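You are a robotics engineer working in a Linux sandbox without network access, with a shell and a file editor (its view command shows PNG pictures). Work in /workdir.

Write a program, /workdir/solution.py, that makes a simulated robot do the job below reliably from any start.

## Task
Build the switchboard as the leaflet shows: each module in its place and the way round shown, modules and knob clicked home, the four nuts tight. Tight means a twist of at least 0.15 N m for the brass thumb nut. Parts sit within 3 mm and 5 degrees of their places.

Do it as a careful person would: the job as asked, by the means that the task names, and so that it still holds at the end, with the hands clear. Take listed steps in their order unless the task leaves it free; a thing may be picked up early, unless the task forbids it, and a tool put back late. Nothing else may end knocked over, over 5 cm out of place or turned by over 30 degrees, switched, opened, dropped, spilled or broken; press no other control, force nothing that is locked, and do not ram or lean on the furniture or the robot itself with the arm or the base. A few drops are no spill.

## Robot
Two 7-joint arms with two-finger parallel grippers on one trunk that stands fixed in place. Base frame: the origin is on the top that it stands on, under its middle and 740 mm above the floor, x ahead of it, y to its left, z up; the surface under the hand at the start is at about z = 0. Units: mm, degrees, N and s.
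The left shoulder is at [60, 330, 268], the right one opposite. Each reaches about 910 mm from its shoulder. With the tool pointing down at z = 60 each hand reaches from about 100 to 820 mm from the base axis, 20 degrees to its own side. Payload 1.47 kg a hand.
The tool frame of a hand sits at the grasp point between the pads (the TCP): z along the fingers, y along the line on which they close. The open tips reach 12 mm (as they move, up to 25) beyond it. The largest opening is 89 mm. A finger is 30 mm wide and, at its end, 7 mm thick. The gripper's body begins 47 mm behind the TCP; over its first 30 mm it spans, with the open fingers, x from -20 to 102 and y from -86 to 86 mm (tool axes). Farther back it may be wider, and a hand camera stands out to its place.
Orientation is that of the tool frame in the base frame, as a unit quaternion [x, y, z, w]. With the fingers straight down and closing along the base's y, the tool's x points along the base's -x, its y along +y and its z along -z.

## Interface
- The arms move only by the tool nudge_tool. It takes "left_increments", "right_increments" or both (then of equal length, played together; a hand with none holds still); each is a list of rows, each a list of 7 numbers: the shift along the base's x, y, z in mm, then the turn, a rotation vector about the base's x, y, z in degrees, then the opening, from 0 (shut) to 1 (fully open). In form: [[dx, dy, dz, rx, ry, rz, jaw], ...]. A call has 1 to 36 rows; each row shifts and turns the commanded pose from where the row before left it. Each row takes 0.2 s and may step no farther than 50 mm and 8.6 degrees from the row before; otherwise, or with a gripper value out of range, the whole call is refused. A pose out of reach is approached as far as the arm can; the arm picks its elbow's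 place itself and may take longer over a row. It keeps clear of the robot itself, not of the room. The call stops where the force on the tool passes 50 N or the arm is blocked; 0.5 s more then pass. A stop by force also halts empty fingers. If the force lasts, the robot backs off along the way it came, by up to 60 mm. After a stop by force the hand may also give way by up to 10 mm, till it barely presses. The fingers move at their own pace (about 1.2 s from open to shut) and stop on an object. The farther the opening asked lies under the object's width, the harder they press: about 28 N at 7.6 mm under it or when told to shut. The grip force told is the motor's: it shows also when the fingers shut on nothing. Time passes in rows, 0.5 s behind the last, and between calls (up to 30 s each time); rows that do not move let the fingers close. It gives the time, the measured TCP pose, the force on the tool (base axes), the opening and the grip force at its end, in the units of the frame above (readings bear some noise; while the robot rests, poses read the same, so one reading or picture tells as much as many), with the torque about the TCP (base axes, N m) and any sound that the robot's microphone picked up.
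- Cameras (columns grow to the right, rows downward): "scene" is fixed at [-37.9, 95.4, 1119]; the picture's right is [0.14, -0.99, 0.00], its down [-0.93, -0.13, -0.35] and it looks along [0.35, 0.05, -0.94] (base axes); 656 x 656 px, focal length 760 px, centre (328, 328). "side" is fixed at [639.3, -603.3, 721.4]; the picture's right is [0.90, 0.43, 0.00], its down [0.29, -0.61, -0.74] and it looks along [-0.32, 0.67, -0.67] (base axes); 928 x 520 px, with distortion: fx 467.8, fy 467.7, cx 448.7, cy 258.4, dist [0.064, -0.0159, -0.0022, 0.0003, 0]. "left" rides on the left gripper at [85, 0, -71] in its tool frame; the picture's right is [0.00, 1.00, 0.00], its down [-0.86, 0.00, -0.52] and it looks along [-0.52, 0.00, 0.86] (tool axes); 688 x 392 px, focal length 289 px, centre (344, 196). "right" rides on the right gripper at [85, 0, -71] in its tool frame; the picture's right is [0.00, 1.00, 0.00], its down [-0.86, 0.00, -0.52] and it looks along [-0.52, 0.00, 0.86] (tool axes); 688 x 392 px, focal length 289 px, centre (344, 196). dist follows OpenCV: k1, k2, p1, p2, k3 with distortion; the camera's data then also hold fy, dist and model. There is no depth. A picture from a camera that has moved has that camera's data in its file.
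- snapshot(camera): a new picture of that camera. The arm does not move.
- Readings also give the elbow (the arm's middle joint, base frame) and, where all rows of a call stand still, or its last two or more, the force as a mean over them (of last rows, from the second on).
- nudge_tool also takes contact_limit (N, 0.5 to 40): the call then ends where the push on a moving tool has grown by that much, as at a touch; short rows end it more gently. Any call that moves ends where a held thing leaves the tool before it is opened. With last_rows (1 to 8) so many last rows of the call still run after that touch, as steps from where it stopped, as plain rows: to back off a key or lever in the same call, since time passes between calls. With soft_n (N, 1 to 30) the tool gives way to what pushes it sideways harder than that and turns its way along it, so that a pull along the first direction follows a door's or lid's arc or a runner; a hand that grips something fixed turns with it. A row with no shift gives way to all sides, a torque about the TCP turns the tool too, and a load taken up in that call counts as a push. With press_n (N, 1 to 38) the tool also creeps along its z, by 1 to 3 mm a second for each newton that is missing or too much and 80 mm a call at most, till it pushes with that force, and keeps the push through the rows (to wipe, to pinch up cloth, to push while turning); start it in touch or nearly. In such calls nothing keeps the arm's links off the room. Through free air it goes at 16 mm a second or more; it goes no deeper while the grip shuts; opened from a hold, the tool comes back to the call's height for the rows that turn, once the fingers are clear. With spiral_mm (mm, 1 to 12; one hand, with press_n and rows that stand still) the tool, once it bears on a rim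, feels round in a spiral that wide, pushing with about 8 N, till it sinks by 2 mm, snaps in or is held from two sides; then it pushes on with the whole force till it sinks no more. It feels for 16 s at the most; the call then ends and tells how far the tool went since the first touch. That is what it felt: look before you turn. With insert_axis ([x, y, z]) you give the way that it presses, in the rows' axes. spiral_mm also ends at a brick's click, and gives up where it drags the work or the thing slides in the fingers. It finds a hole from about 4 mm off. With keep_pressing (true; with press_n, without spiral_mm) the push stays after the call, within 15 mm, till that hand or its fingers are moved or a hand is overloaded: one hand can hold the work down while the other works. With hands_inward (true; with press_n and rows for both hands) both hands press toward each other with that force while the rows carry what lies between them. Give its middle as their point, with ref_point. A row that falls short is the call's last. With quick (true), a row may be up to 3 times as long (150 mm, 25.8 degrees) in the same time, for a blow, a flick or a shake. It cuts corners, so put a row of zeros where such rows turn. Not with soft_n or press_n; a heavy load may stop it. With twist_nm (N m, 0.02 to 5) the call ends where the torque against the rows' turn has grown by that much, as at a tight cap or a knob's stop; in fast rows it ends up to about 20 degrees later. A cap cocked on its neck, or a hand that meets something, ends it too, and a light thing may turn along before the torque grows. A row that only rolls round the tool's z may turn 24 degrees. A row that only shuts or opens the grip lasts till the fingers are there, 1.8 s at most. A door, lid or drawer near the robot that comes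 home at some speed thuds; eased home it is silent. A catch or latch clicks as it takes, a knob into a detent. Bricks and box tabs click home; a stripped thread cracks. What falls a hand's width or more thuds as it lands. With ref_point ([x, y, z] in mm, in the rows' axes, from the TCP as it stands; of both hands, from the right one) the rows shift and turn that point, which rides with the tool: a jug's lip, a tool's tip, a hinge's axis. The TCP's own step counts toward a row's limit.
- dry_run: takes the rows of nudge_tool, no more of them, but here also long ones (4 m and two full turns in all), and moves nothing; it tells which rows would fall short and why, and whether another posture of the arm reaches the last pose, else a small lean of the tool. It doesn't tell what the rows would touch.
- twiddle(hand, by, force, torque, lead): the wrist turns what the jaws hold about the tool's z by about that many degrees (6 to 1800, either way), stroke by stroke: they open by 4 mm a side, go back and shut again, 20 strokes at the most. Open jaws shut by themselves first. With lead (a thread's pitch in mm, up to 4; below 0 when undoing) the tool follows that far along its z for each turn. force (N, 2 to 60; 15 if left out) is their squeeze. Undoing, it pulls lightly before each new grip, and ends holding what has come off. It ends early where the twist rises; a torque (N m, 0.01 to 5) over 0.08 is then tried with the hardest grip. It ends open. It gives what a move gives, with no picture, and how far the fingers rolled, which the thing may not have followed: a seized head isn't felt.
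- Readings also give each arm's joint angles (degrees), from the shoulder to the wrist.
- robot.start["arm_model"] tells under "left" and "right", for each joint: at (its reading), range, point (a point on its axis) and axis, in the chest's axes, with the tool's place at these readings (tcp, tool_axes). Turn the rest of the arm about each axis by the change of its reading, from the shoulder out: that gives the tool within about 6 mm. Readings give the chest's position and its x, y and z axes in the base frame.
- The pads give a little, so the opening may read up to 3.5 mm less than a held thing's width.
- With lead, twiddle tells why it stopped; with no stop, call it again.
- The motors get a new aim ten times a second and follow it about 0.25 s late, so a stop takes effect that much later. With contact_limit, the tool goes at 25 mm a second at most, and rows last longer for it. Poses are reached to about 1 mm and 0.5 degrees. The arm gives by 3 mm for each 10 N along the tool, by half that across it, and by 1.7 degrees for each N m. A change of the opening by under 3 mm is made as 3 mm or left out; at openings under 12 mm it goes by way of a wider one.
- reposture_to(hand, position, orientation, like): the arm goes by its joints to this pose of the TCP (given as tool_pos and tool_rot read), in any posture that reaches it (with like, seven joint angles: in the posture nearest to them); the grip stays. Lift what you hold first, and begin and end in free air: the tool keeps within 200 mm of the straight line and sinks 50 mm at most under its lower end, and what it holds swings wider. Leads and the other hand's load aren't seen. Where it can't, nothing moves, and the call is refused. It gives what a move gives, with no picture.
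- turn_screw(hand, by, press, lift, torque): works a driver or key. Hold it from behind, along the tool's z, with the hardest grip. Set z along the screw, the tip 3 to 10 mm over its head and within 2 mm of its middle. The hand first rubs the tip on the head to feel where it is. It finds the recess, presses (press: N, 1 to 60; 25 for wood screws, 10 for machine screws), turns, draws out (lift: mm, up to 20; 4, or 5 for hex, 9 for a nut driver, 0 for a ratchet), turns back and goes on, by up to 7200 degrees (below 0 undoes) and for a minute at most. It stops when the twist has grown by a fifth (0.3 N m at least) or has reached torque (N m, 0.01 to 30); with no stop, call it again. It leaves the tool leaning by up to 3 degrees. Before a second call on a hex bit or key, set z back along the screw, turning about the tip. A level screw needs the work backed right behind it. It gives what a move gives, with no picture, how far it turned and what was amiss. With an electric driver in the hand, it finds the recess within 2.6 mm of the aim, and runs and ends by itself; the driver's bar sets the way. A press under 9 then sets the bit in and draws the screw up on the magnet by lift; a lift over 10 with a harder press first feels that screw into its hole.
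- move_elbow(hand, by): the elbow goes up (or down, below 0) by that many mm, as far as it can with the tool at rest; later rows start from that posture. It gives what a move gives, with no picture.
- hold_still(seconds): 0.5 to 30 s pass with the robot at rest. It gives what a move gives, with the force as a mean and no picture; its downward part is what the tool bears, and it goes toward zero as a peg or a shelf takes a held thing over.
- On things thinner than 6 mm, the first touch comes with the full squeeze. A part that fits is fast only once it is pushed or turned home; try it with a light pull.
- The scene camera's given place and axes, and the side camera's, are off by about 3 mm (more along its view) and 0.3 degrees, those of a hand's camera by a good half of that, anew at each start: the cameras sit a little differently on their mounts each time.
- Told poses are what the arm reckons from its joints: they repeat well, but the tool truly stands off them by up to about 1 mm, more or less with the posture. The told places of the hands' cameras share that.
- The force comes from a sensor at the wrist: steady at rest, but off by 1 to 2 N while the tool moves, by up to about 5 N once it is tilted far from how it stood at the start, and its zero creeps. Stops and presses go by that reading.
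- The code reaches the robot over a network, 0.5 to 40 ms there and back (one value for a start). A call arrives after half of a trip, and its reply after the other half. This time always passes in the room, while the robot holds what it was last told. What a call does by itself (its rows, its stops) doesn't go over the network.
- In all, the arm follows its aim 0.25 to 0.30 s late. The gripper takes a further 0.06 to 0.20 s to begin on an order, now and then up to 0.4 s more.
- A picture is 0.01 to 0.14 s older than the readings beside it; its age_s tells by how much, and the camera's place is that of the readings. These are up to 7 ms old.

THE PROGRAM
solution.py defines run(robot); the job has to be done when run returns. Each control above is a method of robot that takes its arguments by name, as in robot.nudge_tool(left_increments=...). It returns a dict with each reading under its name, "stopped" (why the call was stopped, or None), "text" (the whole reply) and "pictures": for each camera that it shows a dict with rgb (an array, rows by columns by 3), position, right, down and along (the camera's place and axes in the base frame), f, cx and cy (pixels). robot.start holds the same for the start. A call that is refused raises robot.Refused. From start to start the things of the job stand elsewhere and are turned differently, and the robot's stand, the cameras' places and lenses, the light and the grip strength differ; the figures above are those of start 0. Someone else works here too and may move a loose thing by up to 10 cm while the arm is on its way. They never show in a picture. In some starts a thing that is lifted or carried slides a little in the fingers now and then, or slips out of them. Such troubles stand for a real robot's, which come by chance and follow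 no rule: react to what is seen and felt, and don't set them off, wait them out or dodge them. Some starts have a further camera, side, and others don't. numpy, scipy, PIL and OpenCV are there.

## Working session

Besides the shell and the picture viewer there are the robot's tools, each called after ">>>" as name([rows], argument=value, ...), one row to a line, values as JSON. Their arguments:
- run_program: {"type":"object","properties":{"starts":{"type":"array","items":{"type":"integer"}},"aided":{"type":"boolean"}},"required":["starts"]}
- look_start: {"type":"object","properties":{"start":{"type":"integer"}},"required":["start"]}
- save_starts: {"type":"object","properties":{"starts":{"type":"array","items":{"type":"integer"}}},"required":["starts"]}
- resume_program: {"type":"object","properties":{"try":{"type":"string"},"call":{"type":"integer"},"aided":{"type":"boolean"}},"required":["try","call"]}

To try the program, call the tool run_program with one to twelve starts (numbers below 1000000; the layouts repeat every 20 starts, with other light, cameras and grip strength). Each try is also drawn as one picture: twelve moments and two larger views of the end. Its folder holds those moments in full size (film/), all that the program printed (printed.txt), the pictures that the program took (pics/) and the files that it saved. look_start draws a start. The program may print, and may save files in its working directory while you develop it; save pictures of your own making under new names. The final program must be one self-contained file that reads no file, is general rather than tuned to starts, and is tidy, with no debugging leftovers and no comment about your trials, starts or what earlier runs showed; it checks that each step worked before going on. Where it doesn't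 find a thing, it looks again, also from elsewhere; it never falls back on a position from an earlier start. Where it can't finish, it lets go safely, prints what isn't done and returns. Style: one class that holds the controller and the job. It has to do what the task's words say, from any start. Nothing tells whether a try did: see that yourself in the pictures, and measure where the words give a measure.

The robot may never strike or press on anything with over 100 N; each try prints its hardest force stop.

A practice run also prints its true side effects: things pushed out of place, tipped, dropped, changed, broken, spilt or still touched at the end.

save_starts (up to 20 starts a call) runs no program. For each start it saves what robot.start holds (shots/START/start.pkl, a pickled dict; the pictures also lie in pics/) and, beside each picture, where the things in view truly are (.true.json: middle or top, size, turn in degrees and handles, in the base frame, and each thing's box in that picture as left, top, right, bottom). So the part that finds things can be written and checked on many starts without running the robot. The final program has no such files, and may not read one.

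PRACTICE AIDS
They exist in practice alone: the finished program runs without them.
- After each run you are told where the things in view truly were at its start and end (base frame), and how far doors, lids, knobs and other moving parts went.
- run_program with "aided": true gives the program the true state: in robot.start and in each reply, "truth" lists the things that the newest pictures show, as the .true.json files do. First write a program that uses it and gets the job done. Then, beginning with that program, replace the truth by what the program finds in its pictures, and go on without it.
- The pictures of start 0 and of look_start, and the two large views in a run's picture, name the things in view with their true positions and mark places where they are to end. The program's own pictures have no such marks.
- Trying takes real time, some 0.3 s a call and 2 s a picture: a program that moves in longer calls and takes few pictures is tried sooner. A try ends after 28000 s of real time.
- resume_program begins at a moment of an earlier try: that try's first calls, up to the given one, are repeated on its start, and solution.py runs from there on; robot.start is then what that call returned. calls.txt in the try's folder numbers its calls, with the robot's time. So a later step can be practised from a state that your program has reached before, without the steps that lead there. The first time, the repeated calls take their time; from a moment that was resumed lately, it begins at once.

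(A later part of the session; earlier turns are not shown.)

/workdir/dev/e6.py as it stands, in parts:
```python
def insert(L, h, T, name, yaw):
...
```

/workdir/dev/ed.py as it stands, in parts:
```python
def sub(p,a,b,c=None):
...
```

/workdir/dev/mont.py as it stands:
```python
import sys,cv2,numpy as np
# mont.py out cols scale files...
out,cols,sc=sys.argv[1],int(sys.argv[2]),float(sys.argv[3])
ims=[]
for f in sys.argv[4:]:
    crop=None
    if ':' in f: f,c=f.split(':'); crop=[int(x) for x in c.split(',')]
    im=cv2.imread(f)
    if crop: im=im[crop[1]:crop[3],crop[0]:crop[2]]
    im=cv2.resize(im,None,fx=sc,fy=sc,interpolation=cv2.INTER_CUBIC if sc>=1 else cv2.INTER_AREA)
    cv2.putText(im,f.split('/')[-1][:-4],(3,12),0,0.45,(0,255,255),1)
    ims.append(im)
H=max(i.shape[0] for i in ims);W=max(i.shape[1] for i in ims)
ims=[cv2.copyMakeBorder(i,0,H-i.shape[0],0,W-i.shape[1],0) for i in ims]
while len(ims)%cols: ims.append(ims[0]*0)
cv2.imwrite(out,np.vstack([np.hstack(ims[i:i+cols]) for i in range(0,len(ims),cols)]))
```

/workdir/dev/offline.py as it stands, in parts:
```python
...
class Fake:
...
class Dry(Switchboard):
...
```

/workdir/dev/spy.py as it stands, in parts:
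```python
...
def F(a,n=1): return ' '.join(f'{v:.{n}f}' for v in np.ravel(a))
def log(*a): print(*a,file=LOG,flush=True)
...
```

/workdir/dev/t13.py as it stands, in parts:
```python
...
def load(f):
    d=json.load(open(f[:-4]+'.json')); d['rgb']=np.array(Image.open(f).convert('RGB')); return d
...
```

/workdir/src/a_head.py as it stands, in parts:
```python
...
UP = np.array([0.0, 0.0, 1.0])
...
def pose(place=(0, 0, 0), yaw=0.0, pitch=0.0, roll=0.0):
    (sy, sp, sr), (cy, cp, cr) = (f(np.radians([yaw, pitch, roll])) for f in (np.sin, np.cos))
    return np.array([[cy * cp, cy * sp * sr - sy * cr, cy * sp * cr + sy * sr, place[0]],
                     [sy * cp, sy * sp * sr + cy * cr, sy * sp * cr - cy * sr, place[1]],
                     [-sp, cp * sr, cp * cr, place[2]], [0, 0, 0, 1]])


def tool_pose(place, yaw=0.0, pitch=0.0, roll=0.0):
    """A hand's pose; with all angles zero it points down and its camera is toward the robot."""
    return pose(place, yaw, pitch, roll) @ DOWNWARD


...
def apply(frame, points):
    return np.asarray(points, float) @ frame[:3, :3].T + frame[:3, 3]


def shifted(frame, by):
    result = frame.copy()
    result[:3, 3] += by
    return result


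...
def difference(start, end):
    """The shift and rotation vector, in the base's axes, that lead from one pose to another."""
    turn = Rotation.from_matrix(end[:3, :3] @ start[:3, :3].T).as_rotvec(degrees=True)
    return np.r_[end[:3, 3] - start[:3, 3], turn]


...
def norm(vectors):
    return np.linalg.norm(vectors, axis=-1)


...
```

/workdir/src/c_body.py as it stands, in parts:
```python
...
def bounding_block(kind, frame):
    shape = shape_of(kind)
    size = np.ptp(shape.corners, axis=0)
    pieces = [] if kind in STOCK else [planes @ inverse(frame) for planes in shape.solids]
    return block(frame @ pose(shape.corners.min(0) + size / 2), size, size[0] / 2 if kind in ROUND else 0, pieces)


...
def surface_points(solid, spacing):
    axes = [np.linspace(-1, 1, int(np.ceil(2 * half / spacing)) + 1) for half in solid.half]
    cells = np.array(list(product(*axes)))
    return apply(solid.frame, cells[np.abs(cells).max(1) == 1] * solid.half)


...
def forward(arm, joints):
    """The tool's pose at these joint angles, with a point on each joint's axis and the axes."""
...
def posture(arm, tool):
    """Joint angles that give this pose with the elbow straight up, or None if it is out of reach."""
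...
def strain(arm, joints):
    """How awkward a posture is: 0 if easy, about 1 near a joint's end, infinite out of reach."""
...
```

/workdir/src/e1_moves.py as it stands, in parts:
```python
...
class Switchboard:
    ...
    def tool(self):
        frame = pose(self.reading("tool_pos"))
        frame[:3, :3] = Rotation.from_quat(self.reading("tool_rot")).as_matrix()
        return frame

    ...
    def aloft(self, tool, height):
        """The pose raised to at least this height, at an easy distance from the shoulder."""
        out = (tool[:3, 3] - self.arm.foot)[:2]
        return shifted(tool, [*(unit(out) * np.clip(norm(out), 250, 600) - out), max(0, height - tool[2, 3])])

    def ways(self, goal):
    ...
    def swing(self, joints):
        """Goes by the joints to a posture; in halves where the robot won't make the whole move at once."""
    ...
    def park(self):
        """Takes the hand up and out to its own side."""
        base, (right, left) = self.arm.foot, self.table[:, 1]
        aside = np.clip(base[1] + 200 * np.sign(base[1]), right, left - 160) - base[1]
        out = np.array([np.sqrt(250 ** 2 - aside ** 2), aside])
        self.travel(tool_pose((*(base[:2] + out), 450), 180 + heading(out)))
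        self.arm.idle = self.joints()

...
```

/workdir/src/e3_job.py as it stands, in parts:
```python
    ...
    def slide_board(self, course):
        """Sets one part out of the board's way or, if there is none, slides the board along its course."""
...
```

```bash
cd /workdir; cat dev/spy.py dev/spy.sh dev/build.sh dev/offline.py dev/lg.sh dev/ed.py dev/sol.py
```

```text
# ======== development only
import pickle, time, traceback, os, json
RESUME = None
STOP_AFTER = None
NAMES={'wooden':0,'module':'grid','cover':'cover','rocker':'rocker','five-pin':'socket','trip':'breaker','fan':'fan','pilot':'lamp','charging':'charger','regulator':'knob'}
LOG=open('log.txt','w')
def F(a,n=1): return ' '.join(f'{v:.{n}f}' for v in np.ravel(a))
def log(*a): print(*a,file=LOG,flush=True)
class Wrap:
    def __init__(s,r): s.r=r; s.n=0; s.start=r.start; s.Refused=r.Refused; s.truth=r.start.get('truth'); s.clock=0
    def __getattr__(s,name):
        def call(**k):
            try: out=getattr(s.r,name)(**k)
            except s.r.Refused as e:
                s.n+=1; log(f'  #{s.n} {name} REFUSED {e}'); raise
            s.n+=1; s.clock=out.get('clock',s.clock)
            if out.get('truth'): s.truth=out['truth']
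            if name=='snapshot': log(f'  #{s.n} snapshot'); return out
            h=k.get('hand') or ('left' if 'left_increments' in k else 'right')
            T=pose(out[h+'_tool_pos']); T[:3,:3]=Rotation.from_quat(out[h+'_tool_rot']).as_matrix()
            opts={a:b for a,b in k.items() if a not in('hand','position','like','orientation') and 'incr' not in a}
            log(f"  #{s.n} {s.clock:.0f}s {name[:5]} {h[0]} {F(tool_numbers(T))} F {F(out[h+'_contact_force'])} T {F(out[h+'_ft_torque'],2)} w {out[h+'_width']} g {out[h+'_gripper_force']}",
                opts or '', out['stopped'] or '', out.get('heard') or '', out.get('fingers rolled') or '')
            return out
        return call
class Spy(Switchboard):
    def err(s,kind,frame):
        tr=s.robot.truth
        if not tr: return ''
        tr=tr['things'] if isinstance(tr,dict) else tr
        k=0 if isinstance(kind,int) else kind
        P=shape_of(k).corners; c=apply(frame,(P.min(0)+P.max(0))/2)
        ts=[t for t in tr if NAMES.get(t['name'].split()[0])==k]
        if not ts: return 'no truth'
        t=min(ts,key=lambda t:norm(np.array(t['centre'])-c))
        return f"err {F(c-t['centre'])} yaw {wrap(heading(frame[:,0])-t['yaw']):.1f} tilt {t['tilt']}"
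    def tell(s,t): log(f"    {t.kind} at {F(tool_numbers(t.frame@DOWNWARD))} q {t.quality:.2f} m {getattr(t,'match',0):.2f} from {t.seen_from:.0f} {s.err(t.kind,t.frame)}")
    def survey(s):
        if RESUME:
            st=pickle.load(open(RESUME,'rb')); vars(s).update(st); s.arm=s.arms[s.hand]; return
        super().survey()
        for t in [s.leaflet,s.board]+s.loose: s.tell(t)
        for h,a in s.arms.items(): log('mount',h,F(difference(np.eye(4),a.mount),2))
        log('table',F(s.table))
    def look(s):
        before={id(t):t.frame for t in s.loose+[s.board]}; old=list(s.loose)
        try: r=super().look()
        finally:
            for t in [s.board]+s.loose:
                if before.get(id(t)) is not t.frame: s.tell(t)
            for t in old:
                if all(t is not o for o in s.loose): log('    gone',t.kind,F(t.frame[:3,3]))
            if s.held: log('    grip',F(difference(inverse(s.held.grasp.tool),s.held.grip)),'part z',F(s.held.grip[:3,3]),s.err(s.held.kind,s.tool()@s.held.grip))
        return r
    def do_step(s,kind,seat):
        if STOP_AFTER is not None and s.board.kind>=STOP_AFTER: raise KeyboardInterrupt
        pickle.dump({k:v for k,v in vars(s).items() if k not in('robot','readings','arm')},open(f'state_{s.robot.n}.pkl','wb'))
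        log(f'STEP {s.board.kind} {kind} after call {s.robot.n} cpu {time.process_time():.0f}')
        try: return super().do_step(kind,seat)
        except Exception as e: log('SETBACK',repr(e)); raise
    def pick(s,m):
        log(f"  move {m.hand} cost {m.whole_cost:.2f} {m.stage} from {F(tool_numbers(m.part.frame@m.grasp.tool),0)} to {F(tool_numbers(m.frame@m.grasp.tool),0)}"); super().pick(m)
def run(robot):
    if RESUME:
        st=pickle.load(open('/workdir/shots/0/start.pkl','rb')); s=Spy.__new__(Spy); s.robot=Wrap(robot); s.readings=robot.start
    else: s=Spy(Wrap(robot))
    try: s.build()
    except KeyboardInterrupt: pass
    except Exception: print(traceback.format_exc()[-700:]); log(traceback.format_exc())
    log('END',s.faults,'cpu',time.process_time())
#!/bin/bash
# spy.sh [STOP_AFTER] [resume state file]
cd /workdir; dev/build.sh spy.py
[ -n "$1" ] && sed -i "s/^STOP_AFTER = None/STOP_AFTER = $1/" solution.py
[ -n "$2" ] && sed -i "s#^RESUME = None#RESUME = '$2'#" solution.py
true
#!/bin/bash
# build.sh lab file -> experiment;  build.sh [devfile] -> whole program
cd /workdir
if [ "$1" = lab ]; then cat src/a_head.py src/c_body.py dev/lab.py dev/$2 > solution.py
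else cat src/*.py > solution.py; [ -n "$1" ] && cat dev/$1 >> solution.py; fi
python3 -c "import ast;ast.parse(open('solution.py').read())" && wc -l solution.py
from sol import *
import json
from multiprocessing import Pool
cv2.setNumThreads(1)
def truth_of(n):
    seen={}
    for f in glob.glob(f'/workdir/shots/{n}/pics/*.true.json'):
        for t in json.load(open(f))['things']: seen[t['name'],tuple(t['centre'])]=t
    return [true_frame(t) for t in seen.values()]
class Fake:
    class Refused(Exception): pass
    def __init__(s,n): s.start=pickle.load(open(f'/workdir/shots/{n}/start.pkl','rb'))
class Dry(Switchboard):
    swings=0
    def put(s,T,q=None):
        q=posture(s.arm,T) if q is None else q
        s.readings=dict(s.readings); h=s.hand
        s.readings[h+'_tool_pos']=T[:3,3]; s.readings[h+'_tool_rot']=Rotation.from_matrix(T[:3,:3]).as_quat(); s.readings[h+'_joint angles']=q; s.readings['stopped']=None
    def command(s,control,**k):
        if control=='reposture_to': s.swings+=1; q=np.array(k['like']); s.put(forward(s.arm,q)[0],q)
        else: s.put(s.arm.aim)
        s.readings[s.hand+'_width']=s.arm.opening or s.want
        return ''
    def look(s):
        for t in s.loose+[s.board]: t.seen_from=100
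    def take_hold(s,m):
        s.want=m.grasp.width; s.m=m
        s.out.append(f"{str(m.part.kind)[:3]}{m.hand[0].upper()}{'' if m.stage=='fit' else '~'}{m.whole_cost:.1f}" if m.part is not s.board else f'BOX{m.hand[0]}{m.cost:.1f}'); return super().take_hold(m)
    def slide_board(s,c):
        d=difference(s.board.frame,c[-1]); s.out.append(f'[{norm(d[:3]):.0f}/{d[5]:.0f}]'); return super().slide_board(c)
    def do_step(s,*a):
        try: super().do_step(*a)
        except RuntimeError: s.out.append('!'); raise
    def fit_module(s,goal,seat): s.nudge(goal); s.held=None; s.arm.opening=0; s.rise(30)
    fit_grid=fit_cover=fit_nut=fit_module
    def survey(s):
        n=s.n; rng=np.random.default_rng(n+s.seed)
        for hand,T in s.lookouts(): s.use(hand); s.travel(T)
        th=[Record(kind=0 if k=='box' else k,frame=T,quality=1,seen_from=300) for k,T in truth_of(n)]
        s.board=[t for t in th if t.kind==0][0]; s.loose=[t for t in th if t.kind!=0]; s.stands=[t.frame for t in s.loose if t.kind in PLATES]
        s.leaflet=Record(frame=pose((567,s.table[:,1].mean()+rng.uniform(-15,15),0)))
        while sum(t.kind=='nut' for t in s.loose)<4:
            p=np.array([rng.uniform(330,520),s.table[:,1].mean()+rng.uniform(-400,400),10])
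            if clearance(p[None],s.obstacles('left'),60)>40: s.loose.append(Record(kind='nut',frame=pose(p*[1,1,0]),quality=1,seen_from=300))
def one(n):
    import io,contextlib
    d=Dry(Fake(n)); d.n=n; d.seed=0; d.out=[]; t=time.time(); b=io.StringIO()
    with contextlib.redirect_stdout(b):
        try: d.build()
        except Exception as e:
            import traceback; print(traceback.format_exc()[-200:])
    return f"{n} t{time.time()-t:.0f} sw{d.swings} {' '.join(d.out)} {sorted(set(b.getvalue().splitlines())) if '!' in d.out else b.getvalue().strip()}"
if __name__=='__main__':
    for r in Pool(2).imap(one,list(map(int,sys.argv[1:])) or range(20)): print(r,flush=True)
#!/bin/bash
# lg.sh run pattern-from N : show N lines of the log from the first match
grep -n -m1 -- "$2" /workdir/runs/$1*/log.txt | cut -d: -f1 | { read n; tail -n +$n /workdir/runs/$1*/log.txt | head -${3:-40} | sed 's/stopped in row [0-9]* ([a-z]* hand): //; s/the force on the tool changed by as much.*/TOUCH/; s/ \+$//' | cut -c1-${4:-190}; }
def sub(p,a,b,c=None):
    p='/workdir/src/'+p+'.py' if '/' not in p else p
    s=open(p).read()
    if c is None:
        assert s.count(a)==1,(p,a,s.count(a)); s=s.replace(a,b)
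    else:
        i=s.index(a); j=s.index(b,i) if b else len(s); s=s[:i]+c+s[j:]
    open(p,'w').write(s)
import glob,pickle,time,sys,os
exec(''.join(open(f).read() for f in sorted(glob.glob('/workdir/src/*.py'))))
np.set_printoptions(suppress=True,linewidth=200,precision=2)
NAMES={'wooden':'box','module':'grid','cover':'cover','rocker':'rocker','five-pin':'socket','trip':'breaker','fan':'fan','pilot':'lamp','charging':'charger','regulator':'knob'}
def true_frame(t):
    k=NAMES[t['name'].split()[0]]; x,y,z=t['centre']
    if t['tilt']>45:
        zc=17.5 if k=='breaker' else 16
        return k,pose((x,y,8.72+zc*.122),t['yaw'],-83)@pose((0,0,-zc))
    return k,pose((x,y,14 if k in('grid','cover') else 0),t['yaw'])
def blind(view,tool,w):
    for b in finger_blocks(w): view.usable[silhouette(view,apply(tool,corners(b)),4)]=0
def draw(view,items,gamma=.7,scale=1):
    im=(255*(view.rgb.clip(0,255)/255)**gamma).astype(np.uint8)[:,:,::-1].copy(); im[view.usable==0,2]=im[view.usable==0,2]//2+60
    im=cv2.resize(im,None,fx=scale,fy=scale,interpolation=cv2.INTER_CUBIC)
    for S,T in items:
        for q in seen_edges(view,S,inverse(view.camera)@T)[1]: cv2.circle(im,tuple(np.round(((q+.5)*scale-.5)*8).astype(int)),5,(255,255,0),-1,cv2.LINE_AA,3)
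    return im
def sheet(ims,cols,out='/workdir/pics/a.png'):
    H=max(i.shape[0] for i in ims);W=max(i.shape[1] for i in ims)
    ims=[cv2.copyMakeBorder(i,0,H-i.shape[0],0,W-i.shape[1],0) for i in ims]
    while len(ims)%cols: ims.append(ims[0]*0)
    cv2.imwrite(out,np.vstack([np.hstack(ims[i:i+cols]) for i in range(0,len(ims),cols)]))
```

```bash
cd /workdir; ls shots/11/pics shots/16/pics shots/0/pics; for n in $(seq 0 19); do ls shots/$n/pics/*side.png 2>/dev/null; done; python3 - <<'E'
import pickle,numpy as np
for n in range(20):
    s=pickle.load(open(f'/workdir/shots/{n}/start.pkl','rb'))
    p=s['pictures']
    print(n,{k:np.round(v['position']).tolist() for k,v in p.items() if k in('scene','side')})
E
```

```text
shots/0/pics:
000_left.json
000_left.png
000_left.true.json
000_right.json
000_right.png
000_right.true.json
000_scene.json
000_scene.png
000_scene.true.json
000_side.json
000_side.png
000_side.true.json

shots/11/pics:
000_left.json
000_left.png
000_left.true.json
000_right.json
000_right.png
000_right.true.json
000_scene.json
000_scene.png
000_scene.true.json
000_side.json
000_side.png
000_side.true.json

shots/16/pics:
000_left.json
000_left.png
000_left.true.json
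000_right.json
000_right.png
000_right.true.json
000_scene.json
000_scene.png
000_scene.true.json
000_side.json
000_side.png
000_side.true.json
shots/0/pics/000_side.png
shots/1/pics/000_side.png
shots/2/pics/000_side.png
shots/3/pics/000_side.png
shots/4/pics/000_side.png
shots/5/pics/000_side.png
shots/6/pics/000_side.png
shots/7/pics/000_side.png
shots/8/pics/000_side.png
shots/9/pics/000_side.png
shots/10/pics/000_side.png
shots/11/pics/000_side.png
shots/12/pics/000_side.png
shots/13/pics/000_side.png
shots/14/pics/000_side.png
shots/15/pics/000_side.png
shots/16/pics/000_side.png
shots/17/pics/000_side.png
shots/18/pics/000_side.png
shots/19/pics/000_side.png
0 {'scene': [-38.0, 95.0, 1119.0], 'side': [639.0, -603.0, 721.0]}
1 {'scene': [102.0, 235.0, 1177.0], 'side': [526.0, -600.0, 663.0]}
2 {'scene': [666.0, 317.0, 1538.0], 'side': [-214.0, 50.0, 1470.0]}
3 {'scene': [487.0, 17.0, 1577.0], 'side': [16.0, -1041.0, 502.0]}
4 {'scene': [-29.0, 6.0, 1134.0], 'side': [676.0, -806.0, 1307.0]}
5 {'scene': [568.0, -23.0, 1510.0], 'side': [76.0, 357.0, 1172.0]}
6 {'scene': [48.0, 3.0, 1154.0], 'side': [537.0, -825.0, 1033.0]}
7 {'scene': [-3.0, 1.0, 1172.0], 'side': [225.0, -789.0, 677.0]}
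8 {'scene': [-118.0, 173.0, 1129.0], 'side': [645.0, 583.0, 1025.0]}
9 {'scene': [-96.0, 0.0, 788.0], 'side': [474.0, -889.0, 686.0]}
10 {'scene': [598.0, 293.0, 1137.0], 'side': [80.0, -686.0, 730.0]}
11 {'scene': [617.0, 240.0, 1534.0], 'side': [31.0, -698.0, 379.0]}
12 {'scene': [-99.0, 20.0, 789.0], 'side': [651.0, -485.0, 860.0]}
13 {'scene': [446.0, 92.0, 1197.0], 'side': [-113.0, 160.0, 1491.0]}
14 {'scene': [612.0, 272.0, 1536.0], 'side': [-116.0, -275.0, 941.0]}
15 {'scene': [69.0, 51.0, 1202.0], 'side': [517.0, -908.0, 977.0]}
16 {'scene': [-100.0, 25.0, 789.0], 'side': [578.0, -624.0, 707.0]}
17 {'scene': [498.0, 626.0, 1467.0], 'side': [-108.0, 180.0, 1480.0]}
18 {'scene': [-56.0, -2.0, 1145.0], 'side': [252.0, -979.0, 891.0]}
19 {'scene': [-68.0, -54.0, 1140.0], 'side': [211.0, -941.0, 733.0]}
```

```bash
cd /workdir; python3 dev/mont.py pics/a.png 2 0.8 shots/0/pics/000_side.png shots/1/pics/000_side.png shots/4/pics/000_side.png shots/6/pics/000_side.png shots/12/pics/000_side.png shots/16/pics/000_side.png; ls pics/a.png
```

```text
pics/a.png
```

View /workdir/pics/a.png

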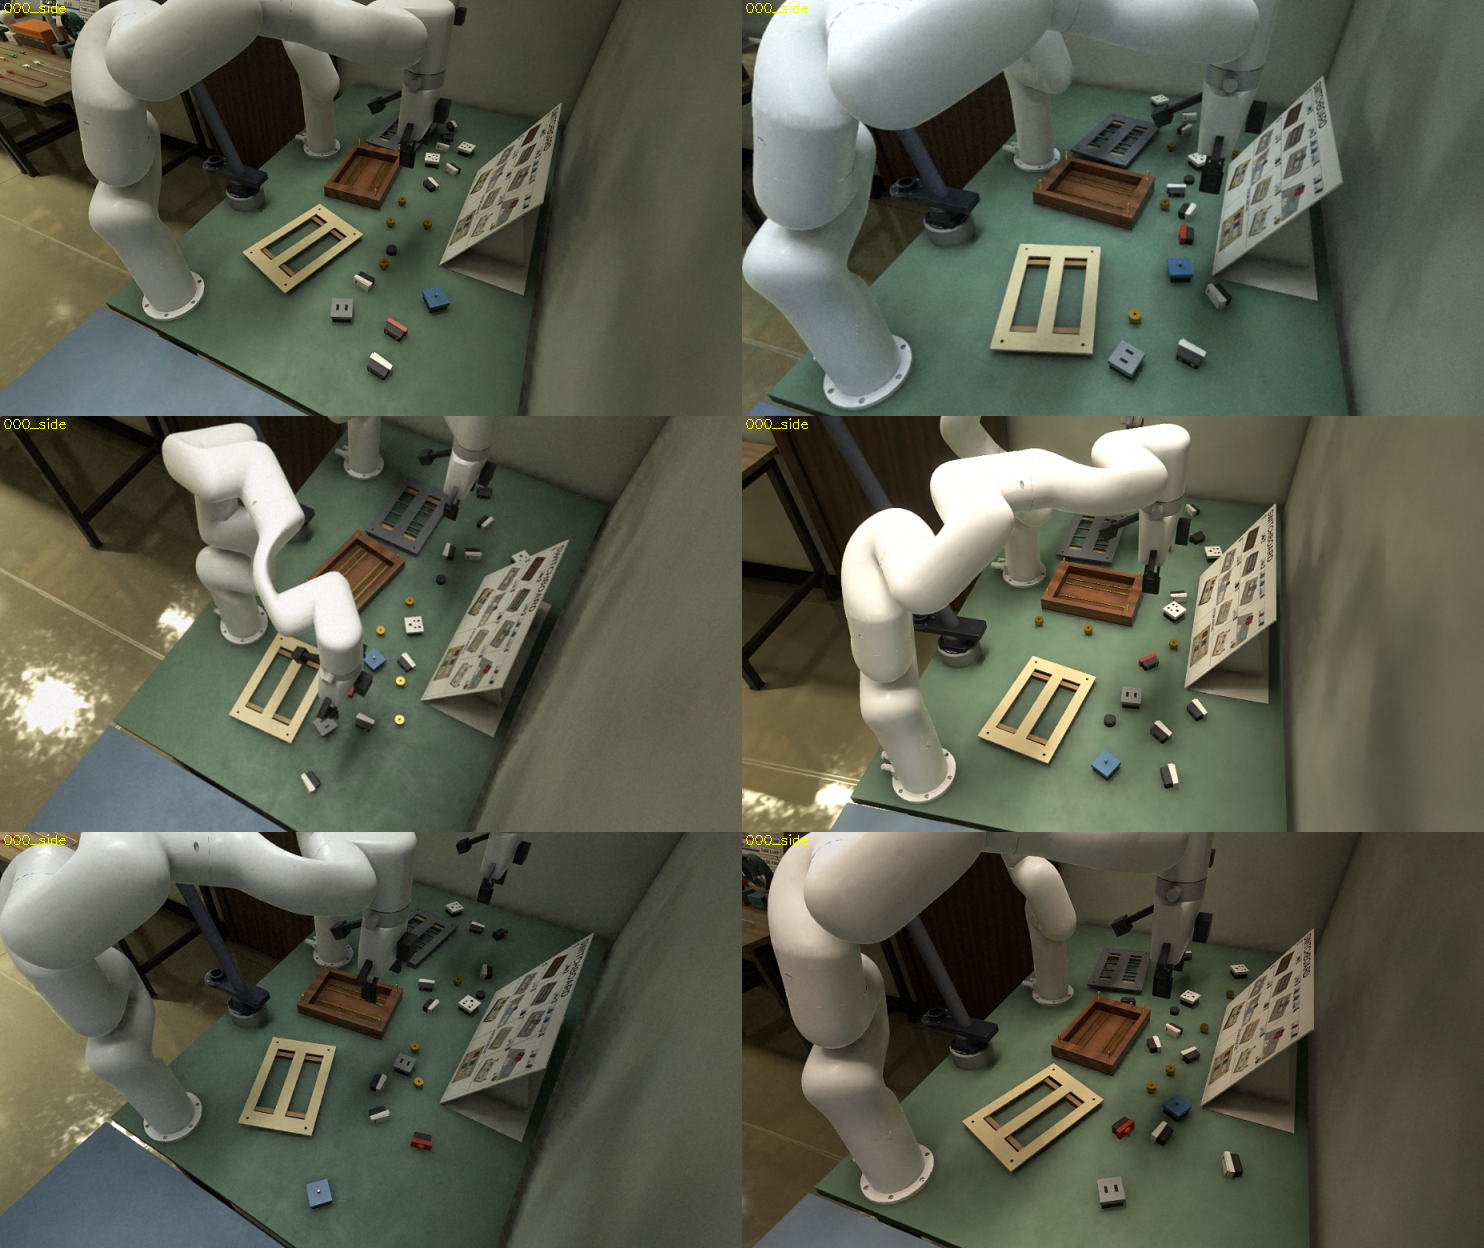

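```bash
cd /workdir; python3 dev/mont.py pics/a.png 3 0.9 shots/2/pics/000_scene.png shots/11/pics/000_scene.png shots/17/pics/000_scene.png shots/10/pics/000_scene.png shots/13/pics/000_scene.png shots/3/pics/000_scene.png; cd dev; cat > /tmp/t.py <<'E'
import sys; sys.path.insert(0,'/workdir/dev')
from offline import *
for n in range(20):
    d=Dry(Fake(n)); print(n,d.table.ravel().round())
E
python3 /tmp/t.py
```

```text
0 [ 266. -403.  784.  833.]
1 [ 300. -397.  784.  833.]
2 [ 190. -403.  786.  839.]
3 [ 230. -701.  780.  533.]
4 [ 345. -707.  789.  536.]
5 [ 285. -403.  787.  835.]
6 [ 227. -410.  787.  832.]
7 [ 340. -502.  786.  736.]
8 [ 288. -504.  783.  731.]
9 [ 316. -603.  782.  630.]
10 [ 225. -505.  781.  732.]
11 [ 284. -404.  783.  831.]
12 [ 290. -405.  789.  839.]
13 [ 238. -404.  784.  832.]
14 [ 310. -406.  789.  833.]
15 [ 304. -405.  783.  834.]
16 [ 294. -408.  783.  830.]
17 [ 285. -404.  787.  834.]
18 [ 258. -405.  781.  831.]
19 [ 268. -708.  785.  532.]
```

View /workdir/pics/a.png

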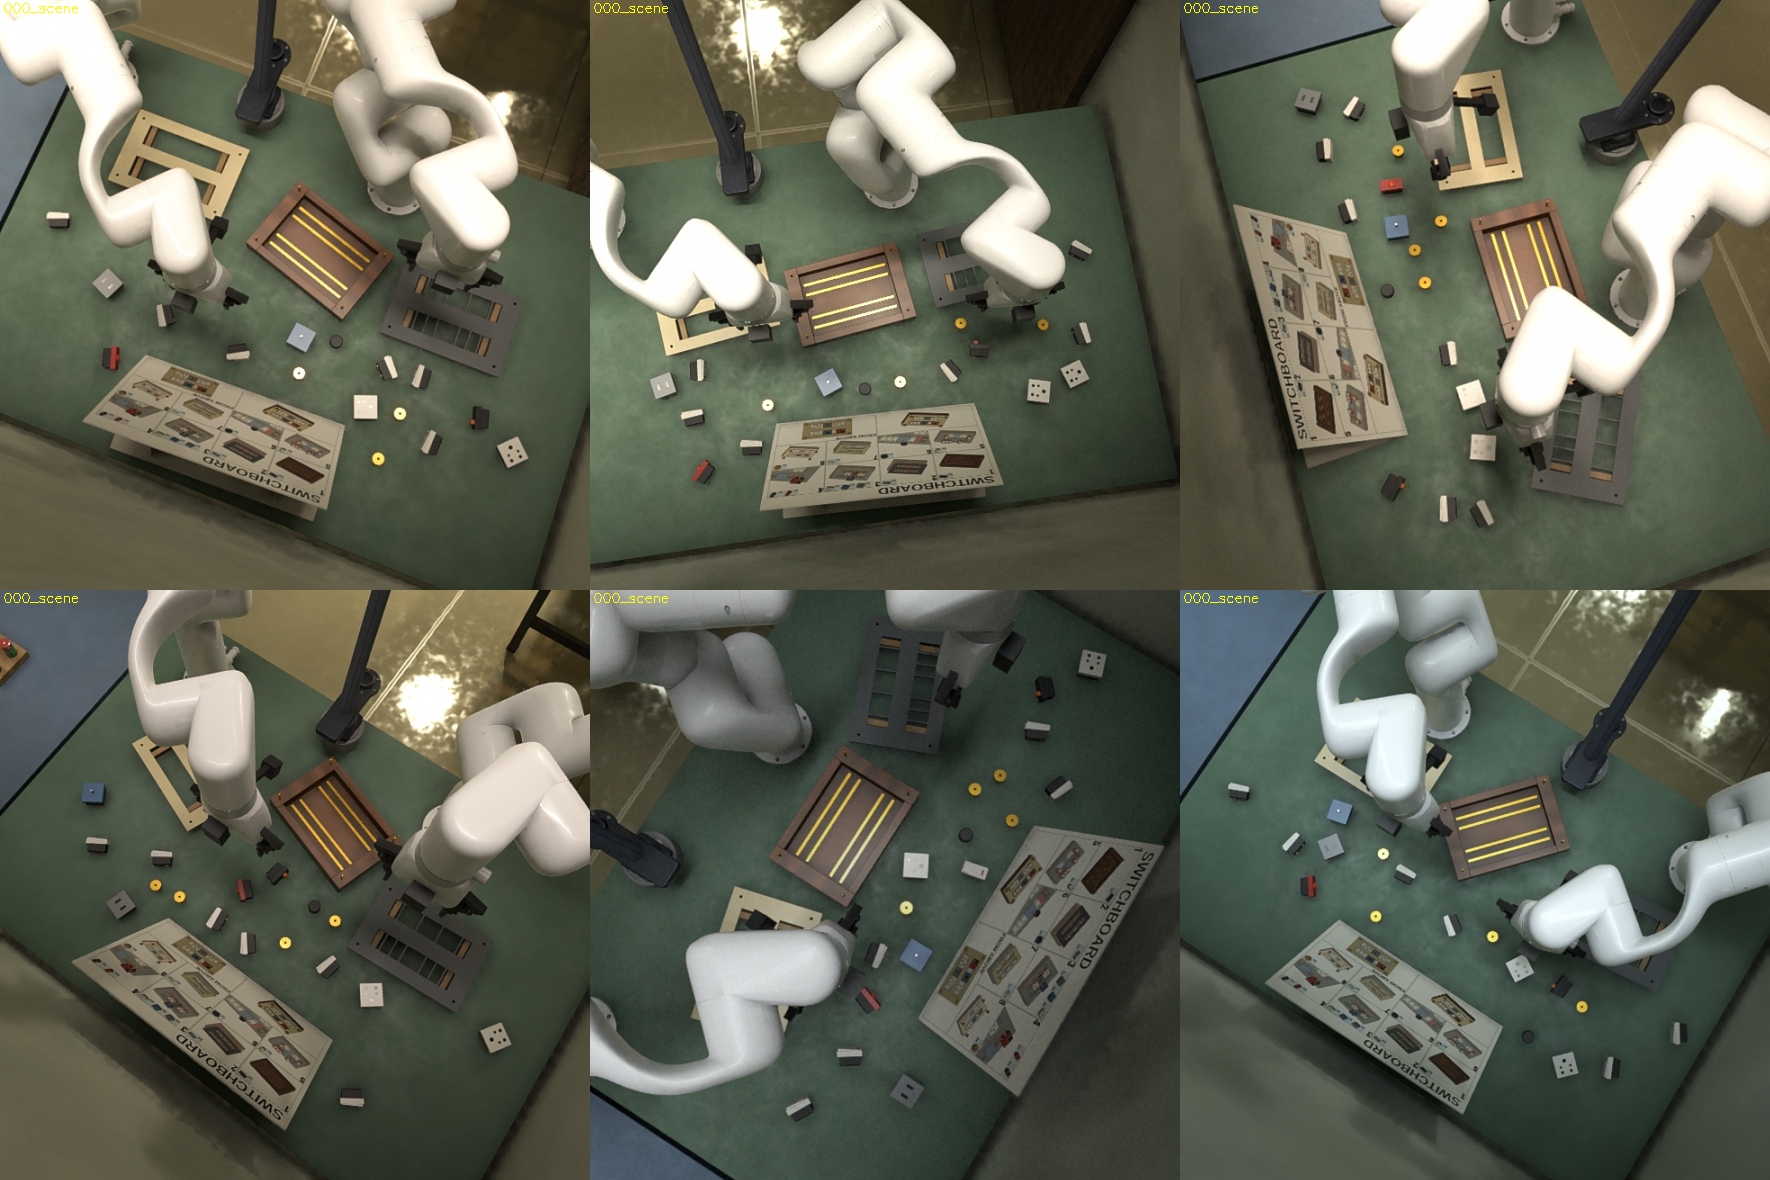

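```bash
cd /workdir; python3 - <<'E'
import cv2,numpy as np,pickle
def g(n,c,crop,s):
    im=cv2.imread(f'shots/{n}/pics/000_{c}.png')[crop[1]:crop[3],crop[0]:crop[2]]
    im=(255*(im/255)**0.45).astype(np.uint8)
    return cv2.resize(im,None,fx=s,fy=s,interpolation=cv2.INTER_CUBIC)
a=g(11,'scene',(400,0,656,200),3); b=g(16,'side',(0,0,400,300),2); c=g(6,'side',(0,0,384,300),2); d=g(18,'side',(0,0,400,300),2)
cv2.imwrite('pics/a.png',np.vstack([np.hstack([a,b]),np.hstack([c,d])]))
E
```

```text
(no output)
```

View /workdir/pics/a.png

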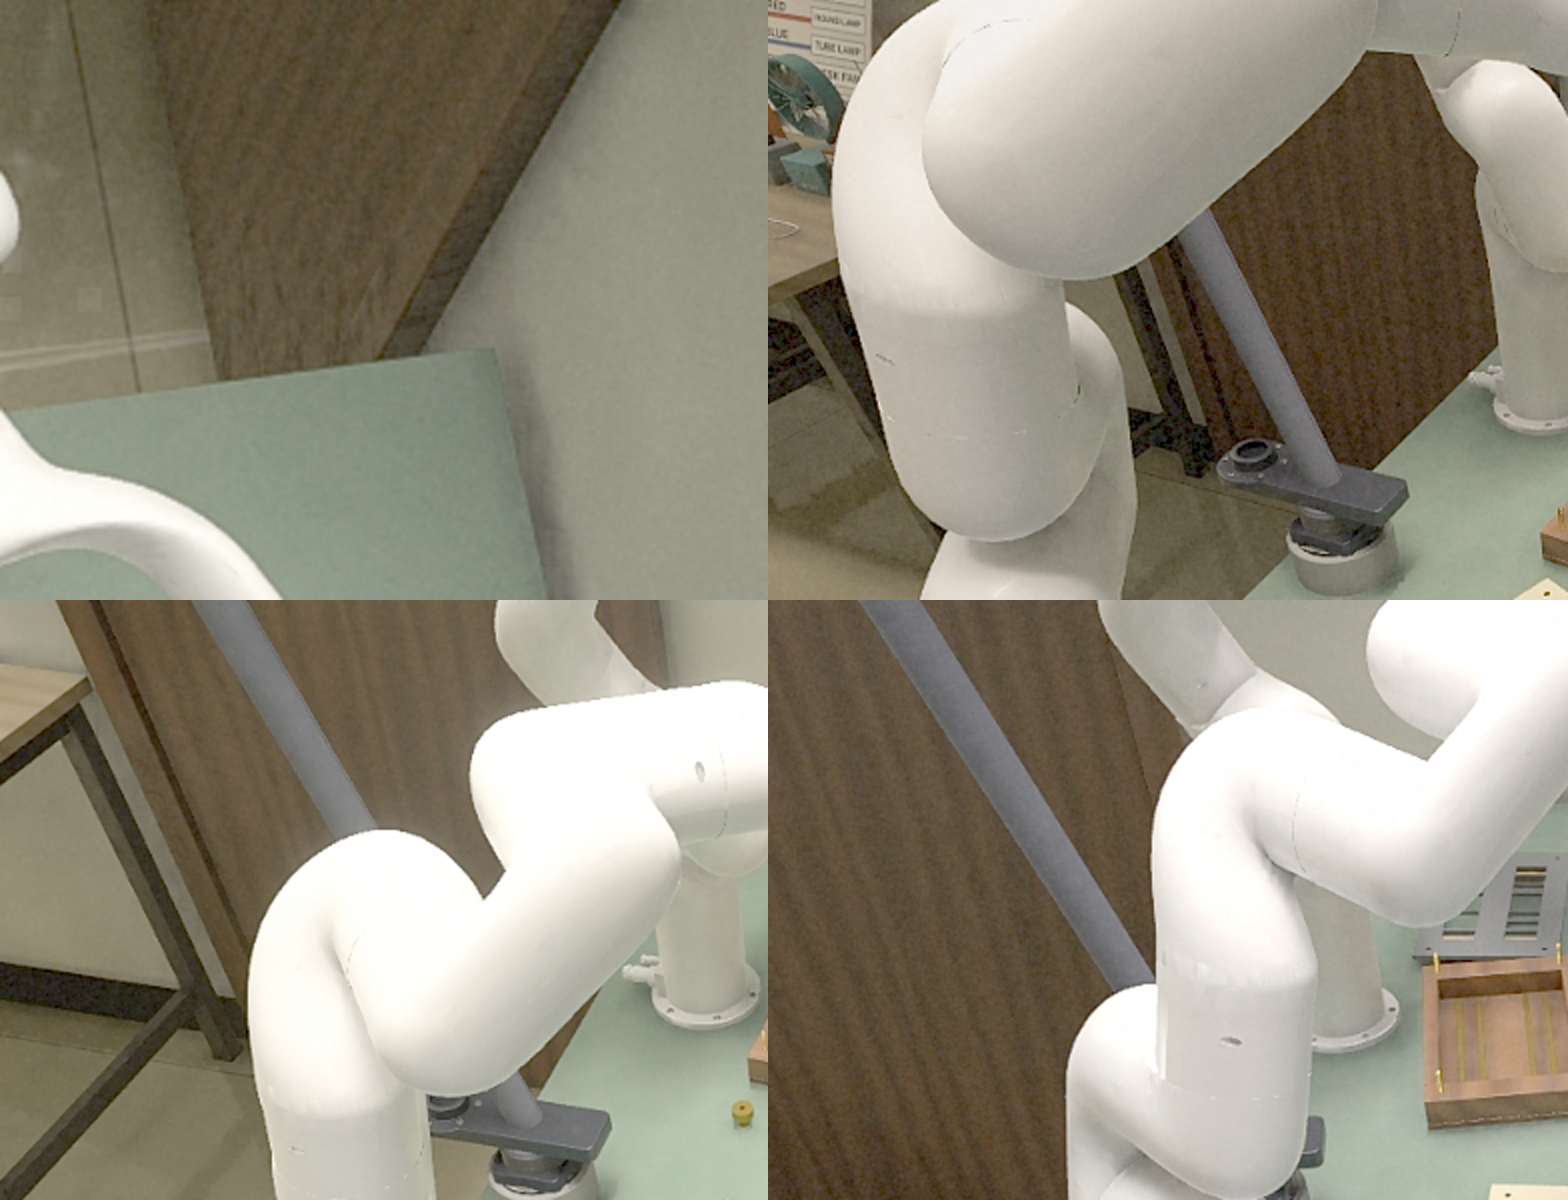

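```bash
cd /workdir; python3 - <<'E'
import numpy as np,pickle
p=pickle.load(open('shots/11/start.pkl','rb'))['pictures']['scene']
for u,v,z in((210/3+400,340/3,-740),(150/3+400,20/3,-740),(495/3+400,350/3,0)):
    r=np.array(p['right'])*(u-p['cx'])/p['f']+np.array(p['down'])*(v-p['cy'])/p['f']+p['along']
    print((p['position']+r*(z-p['position'][2])/r[2]).round())
E
cat > /tmp/p.py <<'E'
import sys; sys.path.insert(0,'/workdir/dev')
from ed import sub
sub('e1_moves','    def aloft(self','    def swing(self','''    def stopovers(self, ends):
        """Postures to pass through between two: above either, or in the open with the wrist turned as in either."""
        tools = [shifted(tool, UP * (height - tool[2, 3])) for tool in (forward(self.arm, joints)[0] for joints in ends)
                 for height in (150, 220, 330) if height > tool[2, 3]]
        stops = [posture(self.arm, tool) for tool in tools]
        for out, bearing, height in product((260, 400, 530), range(-60, 61, 30), (170, 300)):
            middle = posture(self.arm, tool_pose(apply(pose(self.arm.foot, bearing), (out, 0, height)), 180 + bearing))
            stops += [np.r_[middle[:6], joints[6]] for joints in ends]
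        return [joints for joints in stops if strain(self.arm, joints) < np.inf]

    def route(self, last, refused):
        """The shortest clear chain of postures that leads to the last; a leg is checked only when its turn comes."""
        obstacles, opening = self.obstacles(self.hand), self.held.grasp.width if self.held else self.arm.opening
        load = surface_points(bounding_block(self.held.kind, self.held.grip), 15) if self.held else None

        def room(joints):
            return self.room(self.hand, joints, opening, obstacles, load) if forward(self.arm, joints)[0][2, 3] > 60 else -np.inf

        def is_clear(i, j):
            least = min(10, *(room(stops[end]) - 2 for end in (i, j)))
            between = np.linspace(stops[i], stops[j], int(joint_span(stops[i], stops[j]) / 2.5) + 2)
            return (not any(np.allclose((stops[i], stops[j]), leg, atol=2) for leg in refused)
                    and all(room(joints) >= least for joints in np.random.default_rng(0).permutation(between)))

        stops = [self.joints(), last]
        if is_clear(0, 1):
            return [last]
        stops += [joints for joints in self.stopovers(stops) if room(joints) > 12]
        lengths = joint_span(np.array(stops)[:, None], stops) + 25 * (1 - np.eye(len(stops)))
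        queue, chains = [(0, 0, 0, 0)], {}
        while queue and 1 not in chains:
            _, gone, i, j = heappop(queue)
            if j not in chains and (not chains or is_clear(i, j)):
                chains[j] = [*chains.get(i, ()), stops[j]]
                for k, length in enumerate(gone + lengths[j]):
                    heappush(queue, (length + 1.5 * lengths[k, 1], length, j, k))
        return chains.get(1, [])[1:]

''')
sub('e1_moves','        obstacles = self.obstacles(self.hand)\n        for stops in self.ways(goal):','    def park(self','''        last, refused = posture(self.arm, goal), []
        while strain(self.arm, last) < np.inf and len(refused) < 5 and (route := self.route(last, refused)):
            try:
                for joints in route:
                    self.swing(joints)
                return
            except self.robot.Refused:
                refused.append((self.joints(), joints))
        raise RuntimeError(f"the {self.hand} hand found no clear way")

''')
sub('c_body','def links(arm','''def joint_span(start, end):
    """How long a move between two postures is, in degrees; the wrist counts for less."""
    return norm(np.subtract(end, start) * [1, 1, 1, 1, 0.5, 0.5, 0.3])


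def links(arm''')
sub('e1_moves','(124, 450, 316)','(124, 432, 316)')
E
python3 /tmp/p.py; cd dev; export OMP_NUM_THREADS=1 OPENBLAS_NUM_THREADS=1; time python3 offline.py 13 2 9 11 > /tmp/off.txt; sed -E 's/ [a-z]{3}[LR]1\.[0-4]//g; s/ [a-z]{3}[LR]~2\.[0-7]/ ~/g' /tmp/off.txt
```

```text
[-463.  841. -740.]
[-837.  843. -740.]
[-76. 842.   0.]
13 t14 sw81 [51/-18] ~ [51/-18] BOXr0.0 griL1.9 socR1.5 ~ lamL~2.9 lamL1.6 breL~3.0 breL1.5 rocL1.6 ~ ~ ~ ~ rocL~3.4 ~ knoL1.6 nutL1.6 nutL1.8 The switchboard is built.
2 t18 sw86 [58/-18] ~ [58/-18] ~ [58/-18] BOXl0.1 griL1.7 socL1.7 socL1.7 lamL~3.3 ~ ~ ~ ~ ~ ~ ~ rocL1.6 rocL~3.7 ~ The switchboard is built.
9 t9 sw74 [8/27] BOXr0.0 ~ ~ ~ ~ ~ ~ ~ rocL~3.5 ~ nutL1.6 The switchboard is built.
11 t12 sw60 [24/-18] ~ [24/-18] BOXl0.0 fanL1.5 ~ breL~2.9 ~ rocL~3.0 rocL1.5 rocL~3.1 rocL1.6 rocL~3.8 rocL~2.8 rocL1.6 rocL~3.4 ~ ! ! ! ! ! ! ! ! ! ! ! ! ! ! ! ! ! ! ! ! ["Not done: the rocker and the parts after it aren't fitted.", 'Trying again: there is no way to take the rocker to its place.']
real	0m30.670s
user	0m53.225s
sys	0m0.260s
```

```bash
cd /workdir; cat > /tmp/p.py <<'E'
import sys; sys.path.insert(0,'/workdir/dev')
from ed import sub
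sub('./dev/spy.py','    def pick(s,m):','''    def slide_board(s,c):
        log('  slide',F(difference(s.board.frame,c[-1]))); return super().slide_board(c)
    def get_clear(s):
        try: return super().get_clear()
        except Exception as e: log('SETBACK clear',repr(e)); raise
    def pick(s,m):''')
E
python3 /tmp/p.py; dev/spy.sh
```

```text
1746 solution.py
```

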